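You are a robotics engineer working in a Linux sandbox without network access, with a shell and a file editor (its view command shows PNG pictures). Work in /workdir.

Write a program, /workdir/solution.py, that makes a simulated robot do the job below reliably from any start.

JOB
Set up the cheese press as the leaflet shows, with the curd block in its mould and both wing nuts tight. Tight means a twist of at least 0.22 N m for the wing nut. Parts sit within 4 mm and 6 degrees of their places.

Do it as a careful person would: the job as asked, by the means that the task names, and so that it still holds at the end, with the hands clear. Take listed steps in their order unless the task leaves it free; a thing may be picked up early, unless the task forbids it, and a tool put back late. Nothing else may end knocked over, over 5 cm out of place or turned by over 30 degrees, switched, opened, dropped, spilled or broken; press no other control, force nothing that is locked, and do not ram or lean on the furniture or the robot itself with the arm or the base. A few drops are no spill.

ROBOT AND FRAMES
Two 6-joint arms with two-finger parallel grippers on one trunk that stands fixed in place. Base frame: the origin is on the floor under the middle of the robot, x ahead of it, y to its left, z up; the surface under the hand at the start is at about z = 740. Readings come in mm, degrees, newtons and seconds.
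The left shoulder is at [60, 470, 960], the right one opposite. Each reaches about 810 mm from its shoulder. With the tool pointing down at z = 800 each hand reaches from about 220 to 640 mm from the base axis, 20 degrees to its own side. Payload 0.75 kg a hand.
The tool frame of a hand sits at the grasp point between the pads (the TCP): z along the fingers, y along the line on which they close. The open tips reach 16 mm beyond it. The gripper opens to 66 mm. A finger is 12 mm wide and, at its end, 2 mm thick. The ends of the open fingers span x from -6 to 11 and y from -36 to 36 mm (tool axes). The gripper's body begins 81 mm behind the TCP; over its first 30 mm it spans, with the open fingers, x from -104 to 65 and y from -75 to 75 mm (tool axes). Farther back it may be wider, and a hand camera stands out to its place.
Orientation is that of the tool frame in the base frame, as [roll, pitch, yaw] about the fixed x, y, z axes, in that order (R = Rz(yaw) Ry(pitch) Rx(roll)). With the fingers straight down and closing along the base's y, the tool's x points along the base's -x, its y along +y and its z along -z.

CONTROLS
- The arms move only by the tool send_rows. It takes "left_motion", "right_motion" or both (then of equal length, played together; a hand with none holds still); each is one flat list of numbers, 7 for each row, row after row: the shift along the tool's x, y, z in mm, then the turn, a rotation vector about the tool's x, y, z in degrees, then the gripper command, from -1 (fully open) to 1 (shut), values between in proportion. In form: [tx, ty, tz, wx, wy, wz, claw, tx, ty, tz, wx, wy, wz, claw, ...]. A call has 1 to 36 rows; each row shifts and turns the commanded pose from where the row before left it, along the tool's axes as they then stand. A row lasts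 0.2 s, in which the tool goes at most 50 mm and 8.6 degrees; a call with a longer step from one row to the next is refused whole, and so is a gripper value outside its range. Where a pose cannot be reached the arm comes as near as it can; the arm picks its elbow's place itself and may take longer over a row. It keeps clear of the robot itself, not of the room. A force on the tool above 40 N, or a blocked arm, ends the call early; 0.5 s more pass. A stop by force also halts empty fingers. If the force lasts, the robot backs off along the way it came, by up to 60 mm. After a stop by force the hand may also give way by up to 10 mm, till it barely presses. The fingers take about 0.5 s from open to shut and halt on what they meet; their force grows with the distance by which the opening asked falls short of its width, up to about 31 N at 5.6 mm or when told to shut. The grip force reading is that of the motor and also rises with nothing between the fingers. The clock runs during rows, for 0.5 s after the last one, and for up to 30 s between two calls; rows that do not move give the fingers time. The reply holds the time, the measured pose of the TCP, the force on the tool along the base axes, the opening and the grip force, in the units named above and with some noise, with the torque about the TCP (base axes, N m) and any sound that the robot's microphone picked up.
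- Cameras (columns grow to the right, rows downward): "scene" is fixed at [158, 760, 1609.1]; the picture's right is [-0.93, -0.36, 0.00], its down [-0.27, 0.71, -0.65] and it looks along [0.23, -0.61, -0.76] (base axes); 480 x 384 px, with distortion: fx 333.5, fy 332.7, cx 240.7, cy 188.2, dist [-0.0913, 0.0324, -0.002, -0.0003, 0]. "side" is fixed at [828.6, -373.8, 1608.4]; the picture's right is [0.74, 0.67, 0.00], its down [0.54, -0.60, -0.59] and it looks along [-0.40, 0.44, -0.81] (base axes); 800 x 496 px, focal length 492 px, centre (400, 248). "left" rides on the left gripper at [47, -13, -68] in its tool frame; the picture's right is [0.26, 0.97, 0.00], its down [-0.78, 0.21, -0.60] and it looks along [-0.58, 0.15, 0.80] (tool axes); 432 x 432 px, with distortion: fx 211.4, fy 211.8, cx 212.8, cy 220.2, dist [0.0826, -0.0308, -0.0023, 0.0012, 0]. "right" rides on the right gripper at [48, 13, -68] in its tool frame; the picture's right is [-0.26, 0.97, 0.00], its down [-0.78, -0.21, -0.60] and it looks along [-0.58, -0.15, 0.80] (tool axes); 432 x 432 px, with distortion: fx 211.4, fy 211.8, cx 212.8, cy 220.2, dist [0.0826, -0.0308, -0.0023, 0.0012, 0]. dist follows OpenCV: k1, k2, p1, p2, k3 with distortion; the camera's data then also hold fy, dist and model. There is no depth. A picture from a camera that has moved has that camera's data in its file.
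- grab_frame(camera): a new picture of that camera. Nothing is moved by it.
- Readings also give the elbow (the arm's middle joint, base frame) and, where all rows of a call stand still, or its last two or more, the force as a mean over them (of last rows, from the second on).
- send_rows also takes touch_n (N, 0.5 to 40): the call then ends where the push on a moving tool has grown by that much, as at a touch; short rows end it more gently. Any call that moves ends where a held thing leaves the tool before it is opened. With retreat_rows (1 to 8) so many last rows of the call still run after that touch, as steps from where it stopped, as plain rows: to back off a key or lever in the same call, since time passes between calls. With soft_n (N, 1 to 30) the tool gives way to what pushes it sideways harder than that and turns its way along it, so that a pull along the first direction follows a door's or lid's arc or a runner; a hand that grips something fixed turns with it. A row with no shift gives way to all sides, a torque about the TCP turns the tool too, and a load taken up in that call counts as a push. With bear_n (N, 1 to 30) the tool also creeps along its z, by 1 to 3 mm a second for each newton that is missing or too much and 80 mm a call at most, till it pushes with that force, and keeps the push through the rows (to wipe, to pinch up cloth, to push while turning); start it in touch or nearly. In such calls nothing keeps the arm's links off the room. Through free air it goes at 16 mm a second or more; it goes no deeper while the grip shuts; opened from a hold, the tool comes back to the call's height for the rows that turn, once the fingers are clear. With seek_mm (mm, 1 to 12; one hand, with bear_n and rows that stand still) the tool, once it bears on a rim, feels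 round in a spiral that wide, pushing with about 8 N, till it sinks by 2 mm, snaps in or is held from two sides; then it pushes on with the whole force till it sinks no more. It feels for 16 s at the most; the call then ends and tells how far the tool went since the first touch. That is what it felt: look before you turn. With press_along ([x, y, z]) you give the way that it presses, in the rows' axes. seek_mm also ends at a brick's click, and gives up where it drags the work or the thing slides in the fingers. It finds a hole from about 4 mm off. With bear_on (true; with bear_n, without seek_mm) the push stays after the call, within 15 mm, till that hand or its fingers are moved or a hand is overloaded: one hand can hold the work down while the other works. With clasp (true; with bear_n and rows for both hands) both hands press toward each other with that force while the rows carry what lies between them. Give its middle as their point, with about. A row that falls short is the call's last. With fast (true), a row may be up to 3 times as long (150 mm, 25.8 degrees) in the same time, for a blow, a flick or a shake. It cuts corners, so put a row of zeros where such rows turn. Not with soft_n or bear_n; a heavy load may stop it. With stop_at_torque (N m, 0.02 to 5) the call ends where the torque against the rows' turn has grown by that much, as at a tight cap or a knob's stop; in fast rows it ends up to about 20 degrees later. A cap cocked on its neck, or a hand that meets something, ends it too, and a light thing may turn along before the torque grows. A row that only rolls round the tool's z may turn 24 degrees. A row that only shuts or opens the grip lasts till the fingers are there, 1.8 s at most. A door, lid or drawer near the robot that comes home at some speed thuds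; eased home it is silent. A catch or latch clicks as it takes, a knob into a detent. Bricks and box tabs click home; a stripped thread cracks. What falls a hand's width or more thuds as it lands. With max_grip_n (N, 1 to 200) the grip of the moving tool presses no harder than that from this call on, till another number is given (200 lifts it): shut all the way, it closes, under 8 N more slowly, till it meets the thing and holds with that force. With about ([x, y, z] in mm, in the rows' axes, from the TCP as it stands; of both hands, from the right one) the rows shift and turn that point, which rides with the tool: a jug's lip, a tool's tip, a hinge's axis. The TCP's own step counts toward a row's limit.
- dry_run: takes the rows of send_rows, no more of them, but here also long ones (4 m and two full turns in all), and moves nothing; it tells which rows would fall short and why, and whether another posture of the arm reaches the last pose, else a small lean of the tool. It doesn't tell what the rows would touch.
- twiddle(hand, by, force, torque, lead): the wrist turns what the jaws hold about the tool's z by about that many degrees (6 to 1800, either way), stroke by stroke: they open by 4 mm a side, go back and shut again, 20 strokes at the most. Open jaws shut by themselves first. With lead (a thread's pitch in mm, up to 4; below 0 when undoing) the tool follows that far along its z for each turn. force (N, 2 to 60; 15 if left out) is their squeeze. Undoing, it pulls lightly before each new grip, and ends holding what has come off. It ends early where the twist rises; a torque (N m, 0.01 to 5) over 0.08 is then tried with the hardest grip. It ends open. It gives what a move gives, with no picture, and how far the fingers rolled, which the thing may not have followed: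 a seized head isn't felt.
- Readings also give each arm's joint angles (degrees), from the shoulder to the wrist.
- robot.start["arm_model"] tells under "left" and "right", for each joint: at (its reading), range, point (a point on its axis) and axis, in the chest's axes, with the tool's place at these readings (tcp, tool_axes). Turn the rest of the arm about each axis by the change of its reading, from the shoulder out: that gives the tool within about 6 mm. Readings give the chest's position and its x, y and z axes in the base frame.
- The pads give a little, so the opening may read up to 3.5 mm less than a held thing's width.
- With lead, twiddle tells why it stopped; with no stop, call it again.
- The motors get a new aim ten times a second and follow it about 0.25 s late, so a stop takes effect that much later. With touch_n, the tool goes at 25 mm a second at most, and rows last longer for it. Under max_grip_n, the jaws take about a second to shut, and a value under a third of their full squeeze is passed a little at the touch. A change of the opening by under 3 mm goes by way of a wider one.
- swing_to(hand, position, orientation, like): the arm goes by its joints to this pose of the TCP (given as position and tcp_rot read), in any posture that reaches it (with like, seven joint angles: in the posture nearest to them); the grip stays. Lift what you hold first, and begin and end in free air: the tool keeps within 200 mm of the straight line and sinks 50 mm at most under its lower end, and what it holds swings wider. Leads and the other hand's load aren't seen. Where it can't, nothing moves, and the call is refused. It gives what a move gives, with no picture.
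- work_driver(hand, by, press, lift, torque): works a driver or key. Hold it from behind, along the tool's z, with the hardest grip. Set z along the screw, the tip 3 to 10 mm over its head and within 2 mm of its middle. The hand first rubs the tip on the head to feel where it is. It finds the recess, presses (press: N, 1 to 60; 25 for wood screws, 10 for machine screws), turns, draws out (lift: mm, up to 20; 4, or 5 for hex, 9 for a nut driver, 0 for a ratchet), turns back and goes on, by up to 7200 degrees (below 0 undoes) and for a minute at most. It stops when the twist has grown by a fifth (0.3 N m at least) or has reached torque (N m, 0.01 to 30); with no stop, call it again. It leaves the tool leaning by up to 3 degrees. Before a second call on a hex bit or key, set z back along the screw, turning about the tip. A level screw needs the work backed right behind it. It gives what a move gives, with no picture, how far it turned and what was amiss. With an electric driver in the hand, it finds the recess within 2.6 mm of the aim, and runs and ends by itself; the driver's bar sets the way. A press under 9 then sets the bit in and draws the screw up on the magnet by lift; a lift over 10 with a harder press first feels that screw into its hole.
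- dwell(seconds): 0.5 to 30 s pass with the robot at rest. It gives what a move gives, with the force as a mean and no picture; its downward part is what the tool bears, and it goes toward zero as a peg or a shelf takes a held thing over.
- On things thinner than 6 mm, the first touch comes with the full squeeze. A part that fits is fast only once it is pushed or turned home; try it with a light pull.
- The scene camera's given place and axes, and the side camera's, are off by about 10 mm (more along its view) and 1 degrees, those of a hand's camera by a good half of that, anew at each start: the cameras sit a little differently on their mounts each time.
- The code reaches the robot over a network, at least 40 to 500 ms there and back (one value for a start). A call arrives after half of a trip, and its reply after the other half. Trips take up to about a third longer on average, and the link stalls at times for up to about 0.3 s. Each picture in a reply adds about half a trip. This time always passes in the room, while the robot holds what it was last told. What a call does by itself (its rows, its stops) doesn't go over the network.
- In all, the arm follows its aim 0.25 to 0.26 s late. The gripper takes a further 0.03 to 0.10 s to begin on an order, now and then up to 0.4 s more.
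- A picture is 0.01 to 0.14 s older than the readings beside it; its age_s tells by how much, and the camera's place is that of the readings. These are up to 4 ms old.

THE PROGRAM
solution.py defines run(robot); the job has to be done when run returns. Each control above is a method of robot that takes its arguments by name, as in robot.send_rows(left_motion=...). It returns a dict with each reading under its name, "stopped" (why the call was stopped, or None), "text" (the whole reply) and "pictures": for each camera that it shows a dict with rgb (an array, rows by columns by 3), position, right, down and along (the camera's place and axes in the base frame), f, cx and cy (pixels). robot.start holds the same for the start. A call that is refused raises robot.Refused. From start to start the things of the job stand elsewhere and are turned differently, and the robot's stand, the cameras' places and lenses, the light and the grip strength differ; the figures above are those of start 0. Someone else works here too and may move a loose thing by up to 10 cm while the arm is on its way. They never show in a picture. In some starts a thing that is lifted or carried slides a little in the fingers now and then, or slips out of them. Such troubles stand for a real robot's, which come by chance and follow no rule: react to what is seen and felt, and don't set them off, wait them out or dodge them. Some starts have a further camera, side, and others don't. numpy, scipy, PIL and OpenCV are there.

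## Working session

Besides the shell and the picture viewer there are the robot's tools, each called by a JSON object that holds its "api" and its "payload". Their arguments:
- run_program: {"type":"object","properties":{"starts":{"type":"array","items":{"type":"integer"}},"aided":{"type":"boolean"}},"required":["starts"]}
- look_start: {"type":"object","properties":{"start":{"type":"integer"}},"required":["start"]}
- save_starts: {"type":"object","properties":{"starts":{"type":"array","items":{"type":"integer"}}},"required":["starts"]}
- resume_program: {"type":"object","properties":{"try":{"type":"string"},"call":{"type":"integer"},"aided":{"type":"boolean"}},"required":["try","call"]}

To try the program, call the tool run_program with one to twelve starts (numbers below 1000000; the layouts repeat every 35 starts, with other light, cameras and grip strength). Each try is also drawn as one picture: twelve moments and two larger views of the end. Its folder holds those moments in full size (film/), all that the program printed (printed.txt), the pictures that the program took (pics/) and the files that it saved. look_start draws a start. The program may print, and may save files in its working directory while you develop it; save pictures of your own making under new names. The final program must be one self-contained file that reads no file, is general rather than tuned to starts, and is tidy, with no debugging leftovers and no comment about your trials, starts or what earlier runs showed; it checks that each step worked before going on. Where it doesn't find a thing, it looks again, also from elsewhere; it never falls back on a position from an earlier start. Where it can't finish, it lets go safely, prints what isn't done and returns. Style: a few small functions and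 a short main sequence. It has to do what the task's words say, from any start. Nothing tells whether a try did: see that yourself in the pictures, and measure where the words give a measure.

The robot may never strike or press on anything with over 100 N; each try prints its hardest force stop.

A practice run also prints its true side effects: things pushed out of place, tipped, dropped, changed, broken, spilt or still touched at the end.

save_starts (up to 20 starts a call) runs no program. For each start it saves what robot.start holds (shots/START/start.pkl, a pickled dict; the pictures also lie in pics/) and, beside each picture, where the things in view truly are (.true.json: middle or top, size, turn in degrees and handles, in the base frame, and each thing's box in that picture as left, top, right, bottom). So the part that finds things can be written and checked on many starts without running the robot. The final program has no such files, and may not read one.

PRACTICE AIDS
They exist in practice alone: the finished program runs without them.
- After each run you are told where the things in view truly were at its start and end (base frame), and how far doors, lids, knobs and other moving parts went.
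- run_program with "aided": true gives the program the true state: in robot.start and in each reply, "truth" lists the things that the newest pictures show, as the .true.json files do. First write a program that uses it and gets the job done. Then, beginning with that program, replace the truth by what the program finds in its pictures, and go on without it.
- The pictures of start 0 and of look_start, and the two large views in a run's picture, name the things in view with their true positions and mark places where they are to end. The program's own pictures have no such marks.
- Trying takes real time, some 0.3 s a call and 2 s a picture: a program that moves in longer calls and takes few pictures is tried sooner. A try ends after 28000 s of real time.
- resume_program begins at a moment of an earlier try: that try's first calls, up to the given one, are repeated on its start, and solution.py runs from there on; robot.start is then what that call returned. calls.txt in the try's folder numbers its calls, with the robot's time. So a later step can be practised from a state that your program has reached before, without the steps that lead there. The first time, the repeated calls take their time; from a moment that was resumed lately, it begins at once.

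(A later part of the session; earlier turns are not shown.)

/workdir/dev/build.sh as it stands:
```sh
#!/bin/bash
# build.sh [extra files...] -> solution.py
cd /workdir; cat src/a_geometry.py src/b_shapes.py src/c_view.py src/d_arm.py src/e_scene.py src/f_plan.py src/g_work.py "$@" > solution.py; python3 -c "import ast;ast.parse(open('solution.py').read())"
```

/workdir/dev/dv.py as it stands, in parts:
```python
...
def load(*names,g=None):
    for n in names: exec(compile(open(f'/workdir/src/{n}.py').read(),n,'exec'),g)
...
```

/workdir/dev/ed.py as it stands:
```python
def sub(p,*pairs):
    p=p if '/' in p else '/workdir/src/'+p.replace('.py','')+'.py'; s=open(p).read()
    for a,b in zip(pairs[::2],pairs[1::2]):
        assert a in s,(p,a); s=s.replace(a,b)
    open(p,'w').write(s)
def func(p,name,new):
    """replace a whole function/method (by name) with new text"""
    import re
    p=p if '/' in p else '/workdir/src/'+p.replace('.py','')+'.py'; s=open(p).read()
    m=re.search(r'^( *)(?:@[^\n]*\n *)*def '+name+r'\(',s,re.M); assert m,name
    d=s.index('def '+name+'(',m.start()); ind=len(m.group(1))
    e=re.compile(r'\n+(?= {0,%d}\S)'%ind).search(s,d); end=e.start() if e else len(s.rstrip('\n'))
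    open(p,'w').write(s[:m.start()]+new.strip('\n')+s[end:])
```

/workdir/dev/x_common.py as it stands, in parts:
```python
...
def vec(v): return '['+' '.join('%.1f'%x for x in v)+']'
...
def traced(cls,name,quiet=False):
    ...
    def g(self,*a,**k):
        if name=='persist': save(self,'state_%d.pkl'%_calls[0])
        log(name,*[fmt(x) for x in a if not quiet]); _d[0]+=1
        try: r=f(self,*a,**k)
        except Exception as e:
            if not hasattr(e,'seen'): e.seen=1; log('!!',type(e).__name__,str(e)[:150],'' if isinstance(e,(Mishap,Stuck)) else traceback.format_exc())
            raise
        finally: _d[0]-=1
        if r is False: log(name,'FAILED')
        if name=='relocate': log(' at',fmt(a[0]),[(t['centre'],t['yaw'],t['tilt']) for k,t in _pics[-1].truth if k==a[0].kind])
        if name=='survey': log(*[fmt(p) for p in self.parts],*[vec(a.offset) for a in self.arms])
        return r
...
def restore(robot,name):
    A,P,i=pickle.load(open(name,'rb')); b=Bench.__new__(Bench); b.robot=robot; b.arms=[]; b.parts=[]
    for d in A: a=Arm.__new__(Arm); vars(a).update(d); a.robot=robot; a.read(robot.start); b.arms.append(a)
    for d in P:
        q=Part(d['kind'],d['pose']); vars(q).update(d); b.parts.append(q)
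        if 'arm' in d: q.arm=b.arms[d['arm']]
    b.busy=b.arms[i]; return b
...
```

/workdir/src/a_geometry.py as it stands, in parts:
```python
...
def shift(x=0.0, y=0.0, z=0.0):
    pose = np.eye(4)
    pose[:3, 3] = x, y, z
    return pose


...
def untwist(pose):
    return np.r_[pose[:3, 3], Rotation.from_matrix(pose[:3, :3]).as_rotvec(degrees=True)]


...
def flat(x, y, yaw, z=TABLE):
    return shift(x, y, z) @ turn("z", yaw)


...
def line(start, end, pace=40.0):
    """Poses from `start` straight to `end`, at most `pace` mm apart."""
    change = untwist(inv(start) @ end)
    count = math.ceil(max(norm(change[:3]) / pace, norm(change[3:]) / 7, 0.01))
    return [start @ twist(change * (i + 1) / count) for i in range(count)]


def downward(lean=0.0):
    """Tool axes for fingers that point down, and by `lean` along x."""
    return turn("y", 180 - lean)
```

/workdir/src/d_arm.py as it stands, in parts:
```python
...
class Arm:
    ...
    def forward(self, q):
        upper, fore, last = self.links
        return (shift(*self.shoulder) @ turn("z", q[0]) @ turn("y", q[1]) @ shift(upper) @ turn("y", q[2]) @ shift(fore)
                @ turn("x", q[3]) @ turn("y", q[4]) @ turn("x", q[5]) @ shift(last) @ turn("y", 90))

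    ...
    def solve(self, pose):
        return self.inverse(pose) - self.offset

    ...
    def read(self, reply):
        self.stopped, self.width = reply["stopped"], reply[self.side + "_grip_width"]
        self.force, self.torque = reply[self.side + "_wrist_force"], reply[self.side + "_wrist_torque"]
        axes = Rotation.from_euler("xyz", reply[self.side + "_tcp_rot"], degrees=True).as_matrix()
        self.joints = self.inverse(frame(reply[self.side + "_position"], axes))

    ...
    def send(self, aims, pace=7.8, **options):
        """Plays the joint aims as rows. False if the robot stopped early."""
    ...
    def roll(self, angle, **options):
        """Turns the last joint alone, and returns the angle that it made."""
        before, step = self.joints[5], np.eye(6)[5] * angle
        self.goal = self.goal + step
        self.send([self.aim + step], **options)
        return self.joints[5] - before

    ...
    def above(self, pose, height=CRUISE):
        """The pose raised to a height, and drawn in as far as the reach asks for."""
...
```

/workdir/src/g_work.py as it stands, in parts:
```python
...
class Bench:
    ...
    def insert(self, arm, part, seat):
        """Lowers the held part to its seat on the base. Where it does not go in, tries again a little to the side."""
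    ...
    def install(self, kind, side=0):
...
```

```bash
cd /workdir; grep -n "STOP\|lag" runs/025_start5/trace.txt | sed 's/  */ /g; s/\[[0-9][0-9][0-9][^]]*\]//; s/ F\[[^]]*\]//' | awk '{l=$(NF-1)+0; if($0~/STOP/ || (l-p)^2>1.5) print; p=l}' | cut -c1-170 | tail -40; grep -n STOP runs/025_start14/trace.txt | head -3; sed -n '238,246p' runs/025_start14/calls.txt
```

```text
109: 347 STOP right stopped in row 9 (right hand): the held thing left the tool; the commanded pose is now the measured one
174: 478 STOP right stopped in row 8 (right hand): the held thing left the tool; the commanded pose is now the measured one
304: 746 start j6 165.3  M0.05 lag 0.8 w16.2
331: 804 STOP left stopped in row 7 (left hand): the torque grew by the amount asked; the commanded pose is now the measured one
353: 833 STOP right stopped in row 12 (right hand): the torque grew by the amount asked; the commanded pose is now the measured on
376: 859 STOP right stopped in row 1 (right hand): the held thing left the tool; the commanded pose is now the measured one
378: 860 tight j6 35.6  M0.15 lag 1.4 w28.2
389: 871 STOP right stopped in row 1 (right hand): the held thing left the tool; the commanded pose is now the measured one
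391: 872 tight j6 71.3  M0.17 lag 1.6 w26.0
428: 917 tight j6 13.1  M0.02 lag -3.7 w25.9
452: 954 tight j6 -49.4  M-0.03 lag -0.0 w25.6
458: 960 tight j6 -28.5  M0.44 lag 2.9 w26.5
468: 982 tight j6 38.8  M-0.03 lag -1.8 w26.0
476: 989 STOP right stopped in row 2 (right hand): the held thing left the tool; the commanded pose is now the measured one
279: 649   STOP right stopped in row 14 (right hand): the torque grew by the amount asked; the commanded pose is now the measured on
305: 683    STOP right stopped in row 13 (right hand): the torque grew by the amount asked; the commanded pose is now the measured on
337: 717    STOP right stopped in row 2 (right hand): the held thing left the tool; the commanded pose is now the measured one
238 450.2 s send_rows
239 451.9 s send_rows
240 452.3 s grab_frame
241 456.1 s send_rows
242 456.6 s grab_frame
243 458.4 s send_rows
244 461.0 s send_rows
245 461.4 s grab_frame
246 467.2 s send_rows
```

```bash
cd /workdir; sed -n '372,430p' runs/025_start5/trace.txt | cut -c1-110 | awk 'NR<22 || NR>44'; sed -n '905,917p;934,938p' runs/025_start5/calls.txt | paste -sd' '
```

```text
 855      tight j6 20.8 [406.1 -98.9 925.9] F[7.0 6.9 3.6] M0.12 lag 1.3 w27.0
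 856      tight j6 23.6 [406.6 -99.2 925.8] F[7.5 6.2 2.9] M0.16 lag 1.5 w27.0
 857      tight j6 26.5 [407.5 -99.7 925.8] F[8.6 6.0 2.1] M0.18 lag 1.6 w26.4
 858      tight j6 29.9 [408.3 -100.2 925.7] F[8.9 6.2 3.7] M0.12 lag 1.2 w26.7
 859    STOP right stopped in row 1 (right hand): the held thing left the tool; the commanded pose is now the 
 859      tight j6 33.3 [407.3 -102.4 923.1] F[2.1 1.2 -0.8] M-0.03 lag 0.0 w28.5
 860      tight j6 35.6 [407.7 -102.9 923.1] F[7.2 4.9 -4.5] M0.15 lag 1.4 w28.2
 861      tight j6 38.3 [408.1 -104.0 923.0] F[7.2 5.2 -2.7] M0.22 lag 1.7 w27.6
 862      tight j6 41.7 [408.1 -105.5 923.1] F[8.4 4.8 0.9] M0.16 lag 1.4 w27.5
 863      tight j6 44.4 [408.3 -106.6 923.3] F[8.9 4.8 -3.7] M0.20 lag 1.6 w27.2
 864      tight j6 47.2 [408.6 -107.5 923.5] F[10.6 6.3 -0.2] M0.20 lag 1.8 w27.2
 865      tight j6 49.9 [409.1 -108.3 923.2] F[5.0 0.1 -3.5] M0.23 lag 2.1 w27.2
 866      tight j6 52.9 [409.4 -108.8 923.3] F[5.2 -0.7 -2.6] M0.27 lag 2.0 w27.2
 867      tight j6 55.8 [409.6 -109.8 923.4] F[6.6 0.6 -5.3] M0.25 lag 2.1 w27.2
 868      tight j6 58.6 [410.0 -110.4 923.1] F[5.5 0.5 -4.0] M0.28 lag 2.4 w27.2
 869      tight j6 61.2 [410.1 -111.1 923.3] F[7.0 1.2 -0.9] M0.31 lag 2.8 w27.2
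 870      tight j6 64.5 [410.4 -112.1 923.2] F[8.3 2.4 0.5] M0.31 lag 2.5 w27.1
 871    STOP right stopped in row 1 (right hand): the held thing left the tool; the commanded pose is now the 
 871      tight j6 68.7 [412.0 -114.1 923.5] F[-1.2 -1.9 -1.2] M-0.02 lag 0.0 w26.0
 872      tight j6 71.3 [412.0 -114.9 923.8] F[3.2 -4.0 -2.8] M0.17 lag 1.6 w26.0
 873      tight j6 74.4 [412.7 -115.5 924.5] F[3.4 -3.2 -1.7] M0.13 lag 1.5 w26.2
 897      tight j6 146.3 [418.1 -130.8 926.3] F[6.1 -6.5 1.3] M0.20 lag 1.8 w24.8
 898      tight j6 148.9 [418.0 -131.5 926.3] F[2.9 -11.2 -1.9] M0.23 lag 2.2 w24.5
 899      tight j6 152.4 [418.6 -130.6 926.4] F[4.8 -6.5 2.4] M0.17 lag 1.7 w24.7
 900      tight j6 155.2 [418.6 -130.4 926.6] F[4.9 -8.3 0.2] M0.22 lag 1.9 w24.5
 901      tight j6 158.0 [418.7 -130.4 926.7] F[4.1 -9.6 0.7] M0.18 lag 2.2 w24.2
 902      tight j6 161.3 [419.0 -130.2 927.0] F[6.3 -7.3 1.7] M0.21 lag 1.9 w24.2
 902    roll 2248 j6 161.3 [419.0 -130.2 927.0] F[6.3 -7.3 1.7] M0.21 lag 1.9 w24.2
 905   tighten FAILED
 905   tighten
 906    straddle
 909     NUT nut [-3.7 7.3 5.5 -0.1 0.0 -50.6] q0.84 sh0.97 
 912     sunk [-1.5 1.7 0.7] F [1.0 1.1 -0.1]
 917      tight j6 13.1 [397.9 -113.3 924.0] F[-4.2 -4.6 -0.5] M0.02 lag -3.7 w25.9
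 918      tight j6 19.3 [397.9 -114.1 923.5] F[0.9 0.0 1.8] M0.02 lag -4.1 w25.9
 919      tight j6 25.3 [396.7 -115.6 921.5] F[3.9 4.3 0.2] M0.00 lag -4.1 w25.9
905 1455.5 s send_rows 906 1456.5 s send_rows 907 1457.4 s send_rows 908 1464.5 s send_rows 909 1464.7 s grab_frame 910 1467.5 s send_rows 911 1468.9 s send_rows 912 1470.2 s send_rows 913 1471.2 s send_rows 914 1472.1 s send_rows 915 1473.0 s send_rows 916 1474.2 s send_rows 917 1475.7 s send_rows 934 1492.2 s send_rows 935 1493.2 s send_rows 936 1496.7 s send_rows 937 1497.7 s send_rows 938 1499.0 s send_rows
```

```bash
cd /workdir; cat > dev/x_t.py <<'E'
def _run(robot):
    b=restore(robot,'/workdir/runs/025_start14/state_240.pkl')
    s0=robot.send_rows
    class R:
        start=robot.start; grab_frame=robot.grab_frame
        def send_rows(s,**k):
            n=len(k.get('left_motion') or k['right_motion'])//7
            d=robot.dry_run(**{x:y for x,y in k.items() if 'motion' in x}); print('DRY',d['text'][:400])
            r=s0(**k); print(n,'rows',r['stopped'],'|'.join(l[:300] for l in r['text'].split('\n') if not l.startswith(('left_','right_','chest'))),[x for x in r if not x.startswith(('left_','right_'))]); return r
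    for a in b.arms: a.robot=R()
    try: b.install('curd')
    except Mishap as e: print(e, vec(b.busy.joints), vec(b.busy.goal))
    
E
dev/build.sh dev/x_common.py dev/x_t.py
```

```text
(no output)
```

{"api": "resume_program", "payload": {"try": "025_start14", "call": 240, "aided": true}}

```text
start 14: the program crashed; ended at 457 s after 2 calls; force stops 0; side effects: none; picture: runs/026_start14/film.png
truly, at the start (base frame, mm): press base middle [488.0, 51.0, 827.0], turned -166.0 degrees; drain grid middle [562.0, 267.0, 746.0], turned -51.0 degrees; cheese mould middle [249.0, 113.0, 765.0], turned -81.0 degrees; curd block middle [382.0, 493.0, 760.0], turned 56.0 degrees; press block middle [430.0, -159.0, 760.0], turned -42.0 degrees; cross bar middle [594.0, -241.0, 749.0], turned -95.0 degrees; spacer sleeve middle [527.0, -354.0, 750.0], turned -101.0 degrees; spacer sleeve middle [331.0, -282.0, 750.0], turned 80.0 degrees; wing nut middle [312.0, -213.0, 752.0], turned 130.0 degrees; wing nut middle [468.0, -264.0, 752.0], turned -66.0 degrees
truly, at the end (base frame, mm): press base middle [335.0, -41.0, 827.0], turned 128.0 degrees; drain grid middle [335.0, -40.0, 781.0], turned -52.0 degrees; cheese mould middle [335.0, -42.0, 812.0], turned 128.0 degrees; curd block middle [382.0, 493.0, 760.0], turned 56.0 degrees; press block middle [385.0, -370.0, 760.0], turned -163.0 degrees; cross bar middle [594.0, -241.0, 749.0], turned -95.0 degrees; spacer sleeve middle [527.0, -354.0, 750.0], turned -101.0 degrees; spacer sleeve middle [331.0, -282.0, 750.0], turned 80.0 degrees; wing nut middle [312.0, -213.0, 752.0], turned 130.0 degrees; wing nut middle [468.0, -264.0, 752.0], turned -66.0 degrees
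DRY every row is in reach
7 rows None t: 456.5|left joints allow a turn about the tool's z of: [180.0, -160.0] ['stopped', 'text', 't', "left joints allow a turn about the tool's z of", 'chest position', 'chest axes', 'truth', 'pictures']
Traceback (most recent call last):
  File "solution.py", line 1471, in run
    try: _run(robot)
         ~~~~^^^^^^^
  File "solution.py", line 1483, in _run
    try: b.install('curd')
         ~~~~~~~~~^^^^^^^^
  File "solution.py", line 1277, in install
    self.confirm(arm, self.base, STANDING)
    ~~~~~~~~~~~~^^^^^^^^^^^^^^^^^^^^^^^^^^
  File "solution.py", line 963, in confirm
    seen = self.refit(arm.look(), part, spread) or norm(planned - part.missed) < 5
                      ~~~~~~~~^^
  File "solution.py", line 1410, in _look
    try: v=_look0(self)
           ~~~~~~^^^^^^
  File "solution.py", line 592, in look
    picture = self.robot.grab_frame(camera=self.side)["pictures"][self.side]
              ~~~~~~~~~~~~~~~~~~~~~^^^^^^^^^^^^^^^^^^
  File "solution.py", line 1406, in grab_frame
    def grab_frame(s,**k): s.reply=s.r.grab_frame(**k); return s.reply
                                   ~~~~~~~~~~~~~~^^^^^
TypeError: Robot.__getattr__.<locals>.call() takes 0 positional arguments but 1 was given
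```

```bash
cd /workdir; sed -i 's/grab_frame=robot.grab_frame/grab_frame=staticmethod(robot.grab_frame)/' dev/x_t.py; sed -i 's/,\[x for x in r if not x.startswith((.left_.,.right_.))\])/)/' dev/x_t.py; python3 - <<'E'
import sys; sys.path.insert(0,'dev')
from ed import *
sub('dev/x_t.py',"    try: b.install('curd')","    b.insert=lambda *a: 1/0\n    try: b.install('curd')","except Mishap as e","except Exception as e")
E
dev/build.sh dev/x_common.py dev/x_t.py
```

```text
(no output)
```

{"api": "resume_program", "payload": {"try": "025_start14", "call": 240, "aided": true}}

```text
start 14: the program ran to its end; ended at 459 s after 5 calls; force stops 0; side effects: none; picture: runs/027_start14/film.png
truly, at the start (base frame, mm): press base middle [488.0, 51.0, 827.0], turned -166.0 degrees; drain grid middle [562.0, 267.0, 746.0], turned -51.0 degrees; cheese mould middle [249.0, 113.0, 765.0], turned -81.0 degrees; curd block middle [382.0, 493.0, 760.0], turned 56.0 degrees; press block middle [430.0, -159.0, 760.0], turned -42.0 degrees; cross bar middle [594.0, -241.0, 749.0], turned -95.0 degrees; spacer sleeve middle [527.0, -354.0, 750.0], turned -101.0 degrees; spacer sleeve middle [331.0, -282.0, 750.0], turned 80.0 degrees; wing nut middle [312.0, -213.0, 752.0], turned 130.0 degrees; wing nut middle [468.0, -264.0, 752.0], turned -66.0 degrees
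truly, at the end (base frame, mm): press base middle [335.0, -41.0, 827.0], turned 128.0 degrees; drain grid middle [335.0, -40.0, 781.0], turned -52.0 degrees; cheese mould middle [335.0, -42.0, 812.0], turned 128.0 degrees; curd block middle [382.0, 493.0, 760.0], turned 56.0 degrees; press block middle [385.0, -370.0, 760.0], turned -163.0 degrees; cross bar middle [594.0, -241.0, 749.0], turned -95.0 degrees; spacer sleeve middle [527.0, -354.0, 750.0], turned -101.0 degrees; spacer sleeve middle [331.0, -282.0, 750.0], turned 80.0 degrees; wing nut middle [312.0, -213.0, 752.0], turned 130.0 degrees; wing nut middle [468.0, -264.0, 752.0], turned -66.0 degrees
DRY every row is in reach
7 rows None t: 456.4|left joints allow a turn about the tool's z of: [180.0, -160.0]
DRY every row is in reach
23 rows None t: 459.1|left hand out of reach, approached as far as the arm can: row 3 (row 3: the arm is stretched; short by 7.0 mm and 0.0 degrees)|left joints allow a turn about the tool's z of: [180.0, -160.0]
the arm was held up [-62.6 -25.1 6.2 1.8 107.8 -8.6] [-62.6 -25.1 6.2 1.8 107.8 -8.6]
```

```bash
cd /workdir; cat > dev/x_t.py <<'E'
def _run(robot):
    b=restore(robot,'/workdir/runs/025_start14/state_240.pkl'); a=b.arms[0]
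    def res(t): print(t,'joints',vec(a.joints),'aim-joints',vec(a.aim-a.joints),'mm',vec((a.forward(a.aim)-a.forward(a.joints))[:3,3]),a.stopped,[l[:200] for l in a.reply['text'].split('\n') if 'reach' in l])
    def raw(T):
        rows=[[*untwist(inv(p)@q).round(6).tolist(),-1] for p,q in zip([a.cmd]+line(a.cmd,T),line(a.cmd,T))]
        a.read(robot.send_rows(left_motion=sum(rows,[]))); a.cmd=T
        print('  raw',vec((T-a.forward(a.joints))[:3,3]),'span %.1f'%norm(T[:3,3]-200*T[:3,2]-a.shoulder),'bend %.1f'%a.joints[2],[l[:200] for l in a.reply['text'].split('\n') if 'reach' in l])
    def swing(q):
        T=a.forward(q); r=robot.swing_to(hand='left',position=T[:3,3].tolist(),orientation=Rotation.from_matrix(T[:3,:3]).as_euler('xyz',degrees=True).tolist(),like=a.reply['left_joint angles'])
        a.read(r); a.aim=a.goal=q; res('swing t=%.1f'%r['t'])
    print(a.links); res('start')
    P=flat(400,300,0,990)@downward(); Q=flat(330,100,90,990)@downward()
    a.send([a.solve(a.above(a.pose,960)),a.solve(P)]); res('P'); a.send([a.solve(Q)]); res('Q')
    swing(a.aim); a.send([a.solve(P)]); res('P'); a.send([a.solve(Q)]); res('Q')
    a.cmd=a.forward(a.aim); S=flat(*a.shoulder[:2],-50,990)
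    for r in (530,545,552,558,564,585,545,500): raw(S@shift(r)@downward())
    swing(a.joints); a.send([a.solve(P)]); res('P')
    for i in range(2):
        a.roll(100*(1-2*i),pace=16,stop_at_torque=0.02); res('stop'); a.roll(3); res('roll'); a.send([a.solve(Q)]); res('Q'); a.send([a.solve(P)]); res('P')
E
dev/build.sh dev/x_common.py dev/x_t.py
```

```text
(no output)
```

{"api": "resume_program", "payload": {"try": "025_start14", "call": 240, "aided": true}}

```text
start 14: the program ran to its end; ended at 506 s after 23 calls; force stops 0; side effects: none; picture: runs/028_start14/film.png
truly, at the start (base frame, mm): press base middle [488.0, 51.0, 827.0], turned -166.0 degrees; drain grid middle [562.0, 267.0, 746.0], turned -51.0 degrees; cheese mould middle [249.0, 113.0, 765.0], turned -81.0 degrees; curd block middle [382.0, 493.0, 760.0], turned 56.0 degrees; press block middle [430.0, -159.0, 760.0], turned -42.0 degrees; cross bar middle [594.0, -241.0, 749.0], turned -95.0 degrees; spacer sleeve middle [527.0, -354.0, 750.0], turned -101.0 degrees; spacer sleeve middle [331.0, -282.0, 750.0], turned 80.0 degrees; wing nut middle [312.0, -213.0, 752.0], turned 130.0 degrees; wing nut middle [468.0, -264.0, 752.0], turned -66.0 degrees
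truly, at the end (base frame, mm): press base middle [335.0, -41.0, 827.0], turned 128.0 degrees; drain grid middle [335.0, -40.0, 781.0], turned -52.0 degrees; cheese mould middle [335.0, -42.0, 812.0], turned 128.0 degrees; curd block middle [382.0, 493.0, 760.0], turned 56.0 degrees; press block middle [385.0, -370.0, 760.0], turned -163.0 degrees; cross bar middle [594.0, -241.0, 749.0], turned -95.0 degrees; spacer sleeve middle [527.0, -354.0, 750.0], turned -101.0 degrees; spacer sleeve middle [331.0, -282.0, 750.0], turned 80.0 degrees; wing nut middle [312.0, -213.0, 752.0], turned 130.0 degrees; wing nut middle [468.0, -264.0, 752.0], turned -66.0 degrees; curd board middle [367.0, 398.0, 746.0], turned -105.0 degrees
[305.9 300.  199.8]
start joints [-63.0 -13.8 2.0 2.3 102.0 -8.1] aim-joints [-0.1 -5.9 12.5 0.0 -6.8 -0.1] mm [-2.5 2.5 -4.1] None []
P joints [-27.0 -73.0 85.5 0.9 79.2 -25.8] aim-joints [-0.1 -0.6 0.7 0.6 -0.9 -0.4] mm [0.4 1.2 0.6] None []
Q joints [-54.4 -58.8 64.9 1.1 84.8 -143.3] aim-joints [-0.0 0.2 -0.0 0.4 -0.1 -0.2] mm [1.5 0.2 -1.1] None []
swing t=460.1 joints [-54.4 -58.4 65.2 1.5 84.5 -143.4] aim-joints [0.0 -0.2 -0.3 0.0 0.1 -0.0] mm [0.5 -0.5 2.8] None []
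P joints [-27.5 -72.3 86.4 1.6 78.4 -26.8] aim-joints [0.4 -1.3 -0.2 -0.1 -0.0 0.7] mm [1.7 1.9 9.4] None []
Q joints [-54.3 -58.7 66.5 1.5 84.0 -143.1] aim-joints [-0.1 0.1 -1.6 0.0 0.6 -0.4] mm [2.0 -4.1 7.0] None []
  raw [2.0 -1.4 7.8] span 577.8 bend 35.9 []
  raw [2.0 -1.4 7.6] span 591.6 bend 26.0 []
  raw [1.9 -1.3 8.0] span 598.0 bend 19.8 []
  raw [1.3 -0.8 8.0] span 603.6 bend 10.9 []
  raw [3.5 -3.4 7.7] span 609.1 bend 3.3 ['left hand out of reach, approached as far as the arm can: row 1 (row 1: the arm is stretched; short by 4.0 mm and 0.0 degrees)']
  raw [17.0 -19.4 7.8] span 628.6 bend 3.5 ['left hand out of reach, approached as far as the arm can: row 1 (row 1: the arm is stretched; short by 21.0 mm and 0.0 degrees)']
  raw [16.7 -19.5 19.4] span 591.6 bend 40.2 []
  raw [15.7 -18.9 14.5] span 550.4 bend 58.4 []
swing t=481.4 joints [-50.0 -52.6 58.6 0.1 86.6 -0.0] aim-joints [-0.0 -0.3 -0.2 -0.0 0.1 -0.0] mm [0.2 -0.5 3.3] None []
P joints [-27.4 -71.9 85.8 1.5 78.8 -26.3] aim-joints [0.3 -1.7 0.4 0.0 -0.5 0.1] mm [-0.0 2.2 9.2] None []
stop joints [-27.1 -72.2 86.3 1.5 78.4 73.4] aim-joints [0.0 -1.4 -0.2 0.0 -0.0 0.4] mm [0.4 0.1 9.9] None []
roll joints [-27.1 -72.2 86.3 1.5 78.4 76.5] aim-joints [0.1 -1.4 -0.2 -0.0 -0.0 0.3] mm [0.5 0.1 9.8] None []
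Q joints [-54.2 -58.3 65.8 1.5 84.4 -142.9] aim-joints [-0.2 -0.3 -0.9 0.0 0.2 -0.6] mm [0.7 -2.9 7.0] None []
P joints [-27.3 -72.1 86.1 1.4 78.5 -26.5] aim-joints [0.3 -1.5 0.1 0.1 -0.2 0.4] mm [0.7 1.9 9.7] None []
stop joints [-27.2 -72.2 86.3 1.5 78.4 -125.9] aim-joints [0.1 -1.4 -0.2 -0.0 -0.0 -0.2] mm [0.5 0.2 10.1] None []
roll joints [-27.1 -72.2 86.3 1.4 78.5 -123.4] aim-joints [0.1 -1.4 -0.1 0.0 -0.1 0.2] mm [0.6 0.3 10.0] None []
Q joints [-54.4 -58.4 66.0 1.4 84.3 -143.6] aim-joints [0.0 -0.2 -1.1 0.1 0.3 0.1] mm [2.2 -2.4 7.4] None []
P joints [-27.1 -72.2 86.4 1.5 78.5 -26.6] aim-joints [-0.0 -1.4 -0.2 -0.0 -0.1 0.4] mm [0.7 -0.6 10.1] None []
```

```bash
cd /workdir; python3 - <<'E'
import pickle,glob,numpy as np
np.set_printoptions(suppress=True,linewidth=200,precision=1)
for d in ('025_start14','025_start5','025_start15'):
    for f in sorted(glob.glob(f'runs/{d}/state_*.pkl'),key=lambda f:int(f.split('_')[-1][:-4]))[1:]:
        A=pickle.load(open(f,'rb'))[0]; print(f[5:-4],*[a['sag'] for a in A])
E
```

```text
025_start14/state_26 [-0.7  0.  -0.3  0.8  0.1 -0.5] [ 0.1 -0.5  0.1 -0.2 -0.1  0.1]
025_start14/state_146 [-0.5  0.1 -0.3  0.4  0.1 -0.5] [-0.2 -0.2  0.1 -0.  -0.1  0.1]
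025_start14/state_179 [-0.3 -0.7  0.4  0.1 -0.2  0.1] [-0.1  0.2 -0.1 -0.2 -0.   0.2]
025_start14/state_240 [-0.2 -2.2  2.4  0.  -1.6  0. ] [ 0.1  0.1 -0.1 -0.2  0.1  0.4]
025_start14/state_282 [ 0.3 -0.4 -0.6 -0.4 -2.  -0.3] [ 0.1  0.1 -0.1 -0.2  0.1  0.4]
025_start14/state_353 [-0.  -0.2 -0.2 -0.5 -1.9 -0.6] [-0.2 -0.8  0.3  0.6 -0.1 -0.1]
025_start14/state_397 [-0.  -0.2 -0.2 -0.5 -1.9 -0.6] [-0.2 -1.3  1.1  0.6 -0.8 -0.1]
025_start14/state_430 [-0.  -0.2 -0.2 -0.5 -1.9 -0.6] [ 0.1 -0.6  0.8  0.4 -0.8  0.1]
025_start14/state_467 [-0.  -0.2 -0.2 -0.5 -1.9 -0.6] [-0.2 -1.2  0.8  0.6 -0.9  0.1]
025_start14/state_555 [-0.  -0.2 -0.2 -0.5 -1.9 -0.6] [ 0.4 -0.3  0.4  0.5 -1.  -0.1]
025_start14/state_650 [-0.  -0.2 -0.2 -0.5 -1.9 -0.6] [-0.1 -1.4  1.5  0.8 -2.   0.2]
025_start14/state_673 [-0.  -0.2 -0.2 -0.5 -1.9 -0.6] [-0.1 -1.   1.1  0.5 -1.6  0.1]
025_start14/state_719 [-0.  -0.2 -0.2 -0.5 -1.9 -0.6] [ 0.1 -0.5  0.3 -0.1 -0.4  0.4]
025_start14/state_743 [-0.  -0.2 -0.2 -0.5 -1.9 -0.6] [ 0.1 -0.7 -0.   0.4 -0.1 -0. ]
025_start5/state_26 [-0.5 -0.3 -0.1  0.3  0.  -0.1] [ 0.2 -0.3 -0.3 -0.6  0.   0.1]
025_start5/state_212 [-0.2 -0.4 -0.  -0.2  0.2  0.1] [ 0.1 -0.3  0.  -0.5  0.1  0.3]
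025_start5/state_252 [-0.2 -1.1  0.5 -0.3 -0.6  0.1] [ 0.5 -0.1 -0.2 -0.7  0.2  0.7]
025_start5/state_291 [-0.3 -1.8  1.2 -0.3 -1.2  0.2] [ 0.5 -0.1 -0.2 -0.7  0.2  0.7]
025_start5/state_330 [-0.  -2.3  1.9 -0.5 -1.6  0.3] [ 0.5 -0.1 -0.2 -0.7  0.2  0.7]
025_start5/state_380 [ 0.1 -1.9  1.5 -0.1 -1.2  0.2] [ 0.1 -0.2 -0.5  0.6  0.1 -0.7]
025_start5/state_554 [ 0.1 -1.9  1.5 -0.1 -1.2  0.2] [-0.1 -0.3 -0.9  0.5  0.1 -0.3]
025_start5/state_588 [ 0.1 -1.9  1.5 -0.1 -1.2  0.2] [ 0.1 -0.1 -1.   0.4  0.1 -0.4]
025_start5/state_632 [ 0.4 -1.1  0.3 -0.3 -0.3  0.3] [ 0.3  0.3 -0.9  0.1  0.1 -0.1]
025_start5/state_715 [ 0.1 -0.7  0.2 -0.  -0.2 -0.1] [ 0.3  0.3 -1.6  0.4  0.6 -0.4]
025_start5/state_805 [ 0.3 -1.   0.1 -0.4  0.3  0.3] [ 0.7  0.7 -1.6  0.1  0.2 -0.1]
025_start5/state_824 [ 0.1 -0.9  0.3 -0.2  0.1  0. ] [ 0.7  0.7 -1.6  0.1  0.2 -0.1]
025_start5/state_934 [-0.3 -0.6 -0.   0.2  0.3 -0.4] [-0.6 -0.  -0.5  1.2  0.1 -2.1]
025_start5/state_963 [-0.1 -0.5  0.1  0.2 -0.1 -0.4] [-0.9  0.5 -1.3  0.8 -0.3 -2.4]
025_start15/state_26 [-0.8 -0.1 -0.2  0.8 -0.  -0.8] [ 0.2 -0.5  0.1 -0.2 -0.2  0. ]
025_start15/state_150 [-0.4  0.1 -0.2  0.6 -0.  -0.6] [-0.2 -0.2 -0.   0.3  0.1 -0.2]
025_start15/state_187 [ 0.2 -0.9  0.4  0.  -0.7 -0.1] [-0.   0.2 -0.2 -0.1  0.1 -0. ]
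025_start15/state_210 [ 0.  -1.   1.  -0.1 -0.7 -0.1] [-0.   0.2 -0.2 -0.1  0.1 -0. ]
025_start15/state_252 [-0.  -1.5  1.   0.  -0.8 -0.1] [-0.   0.2 -0.2 -0.1  0.1 -0. ]
025_start15/state_518 [-0.3 -1.1  0.6  0.4 -0.4 -0.3] [-0.4 -0.5 -0.1  0.7 -0.3 -0.6]
025_start15/state_562 [-0.3 -1.1  0.6  0.4 -0.4 -0.3] [-0.6 -1.   0.1  0.6 -0.5 -0.3]
025_start15/state_606 [-0.3 -1.1  0.6  0.4 -0.4 -0.3] [-0.1 -0.7  0.3  0.3 -0.7 -0.3]
025_start15/state_639 [-0.3 -1.1  0.6  0.4 -0.4 -0.3] [-0.2 -1.3  0.7  0.6 -0.9 -0.1]
025_start15/state_719 [-0.3 -1.1  0.6  0.4 -0.4 -0.3] [-0.1 -0.4 -0.2  0.4 -0.  -0. ]
025_start15/state_817 [-0.3 -1.1  0.6  0.4 -0.4 -0.3] [ 0.1 -1.1 -0.   0.5 -0.1 -0.2]
025_start15/state_840 [-0.3 -1.1  0.6  0.4 -0.4 -0.3] [ 0.1 -0.7 -0.4  0.2  0.3 -0. ]
025_start15/state_887 [-0.3 -1.1  0.6  0.4 -0.4 -0.3] [-0.1 -0.4 -0.3 -0.2  0.3  0.3]
025_start15/state_912 [-0.3 -1.1  0.6  0.4 -0.4 -0.3] [-0.  -0.3 -0.6  0.2  0.3  0.2]
```

```bash
cd /workdir; sed -n '326,372p' runs/025_start5/trace.txt | cut -c1-120; sed -n '836,856p' runs/025_start5/calls.txt | paste -sd' ' | sed 's/ s send_rows//g'
```

```text
 789   straddle
 794   roll 1890 j6 164.4 [284.1 24.6 918.9] F[0.5 -1.5 0.2] M0.04 lag 1.0 w26.3
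 794   straddle
 799   roll 2070 j6 164.4 [285.0 24.7 920.1] F[-0.9 1.8 -0.1] M0.04 lag 1.0 w26.1
 799   straddle
 804   STOP left stopped in row 7 (left hand): the torque grew by the amount asked; the commanded pose is now the measur
 804   roll 2223 j6 137.8 [279.8 23.2 919.0] F[-1.3 1.6 -1.2] M0.00 lag 0.0 w25.6
 805  persist tighten 1
 805   tighten
 806    straddle
 811      tight j6 -61.9 [287.8 23.0 932.0] F[-0.9 1.0 0.3] M0.03 lag 0.0 w25.5
 812      tight j6 -55.8 [287.6 22.8 931.0] F[-2.2 3.3 -0.6] M0.02 lag -0.1 w25.5
 813      tight j6 -49.8 [287.6 22.7 930.8] F[-1.7 2.5 -0.3] M0.01 lag -0.1 w25.5
 814      tight j6 -46.9 [287.7 22.7 930.8] F[-0.6 3.1 0.5] M0.00 lag -0.1 w25.5
 815      tight j6 -43.8 [287.6 22.4 930.4] F[-2.3 4.8 -0.9] M-0.02 lag -0.1 w25.5
 816      tight j6 -40.9 [287.6 22.3 930.5] F[-0.6 2.4 -0.1] M-0.01 lag -0.1 w25.5
 817      tight j6 -38.3 [287.3 22.1 930.5] F[-2.0 4.4 2.7] M0.05 lag 0.2 w26.3
 818      tight j6 -35.9 [287.1 22.4 930.8] F[-3.2 4.3 2.4] M0.17 lag 0.8 w26.3
 819      tight j6 -33.7 [286.9 22.5 930.8] F[-3.2 4.3 0.2] M0.27 lag 1.6 w26.5
 820      tight j6 -31.0 [286.9 22.4 930.8] F[-3.2 7.2 -1.3] M0.30 lag 1.9 w26.5
 821      tight j6 -28.1 [286.8 22.2 930.8] F[-2.8 4.6 3.5] M0.37 lag 2.0 w26.7
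 821    roll 2236 j6 -28.1 [286.8 22.2 930.8] F[-2.8 4.6 3.5] M0.37 lag 2.0 w26.7
 824  persist tighten -1
 824   tighten
 824    straddle
 828     NUT nut [-0.2 -0.1 -0.3 0.0 -0.0 -5.2] q0.43 sh0.84 
 830     sunk [0.2 0.2 0.0] F [1.7 1.0 1.3]
 833    STOP right stopped in row 12 (right hand): the torque grew by the amount asked; the commanded pose is now the me
 833    roll 2076 j6 -10.6 [397.6 -109.8 921.7] F[-2.6 -2.6 -0.4] M-0.01 lag 0.0 w25.8
 834    straddle
 839      tight j6 -32.1 [399.0 -96.6 926.4] F[-4.1 -4.3 -0.2] M-0.02 lag 0.6 w25.5
 840      tight j6 -26.0 [399.8 -96.7 926.2] F[-1.6 -2.1 0.1] M0.03 lag 0.5 w25.5
 841      tight j6 -20.1 [400.0 -96.5 926.6] F[-4.0 -4.4 -0.7] M0.01 lag 0.5 w25.5
 842      tight j6 -17.2 [400.1 -96.4 926.7] F[-2.3 -2.5 0.0] M0.00 lag 0.6 w25.5
 843      tight j6 -14.0 [401.6 -95.8 926.7] F[1.3 2.1 1.2] M0.02 lag 0.4 w25.5
 844      tight j6 -11.0 [401.7 -95.9 926.6] F[0.0 -0.1 1.1] M0.03 lag 0.4 w25.5
 845      tight j6 -8.0 [401.7 -96.0 926.4] F[-2.3 -1.2 -0.1] M0.03 lag 0.4 w25.5
 846      tight j6 -5.3 [401.7 -96.0 926.4] F[-0.5 -1.5 -0.5] M0.04 lag 0.6 w25.5
 847      tight j6 -2.2 [401.5 -96.2 926.3] F[-2.8 -3.7 -0.4] M0.01 lag 0.5 w25.5
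 848      tight j6 0.8 [401.9 -97.0 926.3] F[-2.4 -3.7 -0.7] M0.03 lag 0.5 w25.6
 849      tight j6 3.7 [402.4 -97.6 926.5] F[-3.6 -3.2 0.3] M0.01 lag 0.6 w25.6
 850      tight j6 6.5 [402.9 -98.1 926.5] F[-3.5 -3.0 -0.6] M0.02 lag 0.7 w26.2
 851      tight j6 9.3 [403.3 -98.5 926.4] F[1.0 0.9 1.6] M0.06 lag 1.0 w26.6
 852      tight j6 12.2 [403.9 -98.8 926.4] F[-0.9 -2.5 0.0] M0.06 lag 1.0 w26.4
 853      tight j6 14.7 [404.4 -98.8 926.5] F[2.6 1.7 1.5] M0.11 lag 1.4 w26.9
 854      tight j6 18.0 [405.5 -98.7 926.6] F[3.9 2.7 1.4] M0.08 lag 1.2 w27.0
 855      tight j6 20.8 [406.1 -98.9 925.9] F[7.0 6.9 3.6] M0.12 lag 1.3 w27.0
836 1385.6 837 1386.5 838 1387.6 839 1389.4 840 1390.4 841 1391.4 842 1392.3 843 1393.3 844 1394.2 845 1395.1 846 1396.1 847 1397.0 848 1397.9 849 1398.8 850 1399.8 851 1400.7 852 1402.2 853 1403.1 854 1404.0 855 1405.0 856 1405.9
```

```bash
cd /workdir; for d in runs/025_start*; do awk '/install curd/{f=1} /install block/{f=0} f' $d/trace.txt | grep -B4 CHECK | grep -v "see base" | sed 's/  */ /g' | cut -c1-120 | tail -3; grep "CHECK mould" $d/trace.txt | tail -1 | sed 's/.*true/  mould true/'; done; awk '/install mould/{f=1} f' runs/025_start14/trace.txt | sed -n 8,14p | cut -c1-130
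```

```text
 209 sunk [-0.6 -0.5 -1.0] F [0.1 -1.6 -0.6]
 210 held [0.2 -0.0 -0.2 0.1 -0.3 -0.3] w 45.6 q0.48 true[-0.8 0.6 80.0] y0 t0 err[0.3 -0.7 -1.5]
 214 CHECK curd [-2.3 -2.1 4.3 -0.0 1.2 -0.4] q0.51 sh0.84 true[-2.1 -0.9 47.0] y0 t0 err[3.9 3.0 4.3]
  mould true[-1.4 -0.1 47.0] y0 t0 err[0.6 -0.9 0.4]
 239 sunk [2.1 0.6 -1.6] F [1.6 -2.9 -0.5]
 240 held [0.0 -0.0 -0.1 -0.0 -0.1 0.1] w 46.0 q0.53 true[0.2 3.6 77.0] y0 t1 err[-0.5 -0.6 -1.6]
 244 CHECK curd [-3.9 -0.2 -0.5 0.1 0.0 0.1] q0.53 sh0.68 true[-3.2 -2.6 47.0] y0 t0 err[-0.7 2.3 -0.5]
  mould true[-0.2 1.4 47.0] y0 t0 err[0.0 -0.3 -0.7]
 277 sunk [2.1 -0.7 0.8] F [0.8 -1.6 0.1]
 278 held [0.1 0.1 -0.5 -0.3 -1.2 -0.4] w 45.9 q0.59 true[3.3 2.5 71.0] y0 t2 err[-0.4 -1.0 -1.9]
 282 CHECK curd [-0.5 -1.8 3.8 -0.3 -0.5 -0.5] q0.48 sh1.00 true[3.4 1.1 47.0] y-1 t0 err[-4.1 -2.8 3.8]
  mould true[0.8 -0.6 47.0] y0 t0 err[-0.0 -0.4 -0.5]
 248 sunk [1.3 -1.8 -2.6] F [0.6 -1.5 0.4]
 249 held [0.0 0.0 -0.2 0.0 0.2 0.1] w 46.2 q0.56 true[-0.8 0.6 75.0] y0 t0 err[-1.5 -0.3 -0.9]
 252 CHECK curd [-1.0 0.6 -0.5 0.0 0.1 0.3] q0.36 sh0.85 true[0.6 0.8 47.0] y0 t0 err[0.4 -1.3 -0.5]
  mould true[0.6 0.8 47.0] y0 t0 err[0.8 0.2 -0.4]
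 295 sunk [1.4 0.6 0.9] F [1.9 -2.7 -0.8]
 296 held [0.4 0.2 -0.1 0.3 0.4 0.1] w 45.7 q0.56 true[0.3 -1.4 80.0] y0 t1 err[-1.7 -0.7 -0.3]
 300 CHECK curd [1.3 2.2 -2.4 0.0 -2.4 0.5] q0.51 sh0.88 true[0.0 -3.6 47.0] y0 t0 err[-0.5 1.4 -2.5]
  mould true[-0.8 0.5 47.0] y0 t0 err[-0.5 -0.9 -0.1]
 325 sunk [1.7 -0.7 -0.1] F [-0.9 2.4 -1.6]
 326 held [0.1 0.1 -0.1 0.1 0.0 0.1] w 45.8 q0.60 true[-0.1 1.4 78.0] y0 t1 err[-1.8 -1.0 -1.0]
 330 CHECK curd [-0.7 0.3 0.7 0.0 -0.6 0.2] q0.55 sh0.86 true[-0.9 2.1 47.0] y0 t0 err[1.8 -2.3 0.7]
  mould true[-0.1 1.4 47.0] y0 t0 err[-0.6 -2.1 1.1]
 193    see base [-0.2 0.0 -0.2 0.0 0.0 0.0] q0.51 sh0.22 true[1.1 3.0 83.0] y1 t10 err[-0.8 -0.0 -0.2]
 195    held [0.1 -0.0 0.0 0.0 -0.0 0.1] w 57.0 q0.56 true[0.3 3.6 67.0] y0 t1 err[0.2 -1.0 -0.3]
 195    see base [0.3 0.0 0.4 0.0 -0.2 0.1] q0.49 sh0.25 true[0.3 3.6 67.0] y0 t1 err[0.2 -1.0 -0.6]
 196    sunk [2.1 0.9 -2.7] F [1.4 -3.5 1.2]
 197    trimmed [0.1 -0.2 -2.5]
 200    sunk [-1.0 -0.3 4.0] F [-5.4 10.0 13.0]
 201    held [1.7 -0.0 0.7 0.1 -2.4 -0.0] w 57.0 q0.55 true[0.8 -0.6 51.0] y-1 t3 err[0.1 -0.3 -0.3]
```

```bash
cd /workdir; ls; ls src dev; wc -l src/*
```

```text
dev
pics
runs
shots
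solution.py
src
start0
view
dev:
basefit.pkl
basefit2.pkl
build.sh
c1.py
c2.py
c3.py
crop.py
d_arm0.py
dv.py
e1.py
e2.py
e3.py
e4.py
e5.py
e6.py
e7.py
ed.py
errs.py
g1.py
g2.py
g3.py
h1.py
h2.py
kin0.py
lib0.py
mm.sh
mock0.py
mock1.py
montage.py
mount.pkl
mount2.pkl
n1.py
n2.py
obs0.pkl
p1.py
pics.py
s1.py
s2.py
sv12.pkl
sv16.pkl
sv18.pkl
sv19.pkl
sv20.pkl
sv29.pkl
sv4.pkl
sv7.pkl
t1.py
t2.py
t3.py
t4.py
t5.py
t6.py
t7.py
t8.py
truth.py
u1.py
u2.py
u3.py
u4.py
vis0.py
vm.py
vw.py
x_common.py
x_nut.py
x_strip.py
x_t.py
x_tight.py

src:
a_geometry.py
b_shapes.py
c_view.py
d_arm.py
e_scene.py
f_plan.py
g_work.py
   75 src/a_geometry.py
  115 src/b_shapes.py
  204 src/c_view.py
  204 src/d_arm.py
  115 src/e_scene.py
  182 src/f_plan.py
  460 src/g_work.py
 1355 total
```

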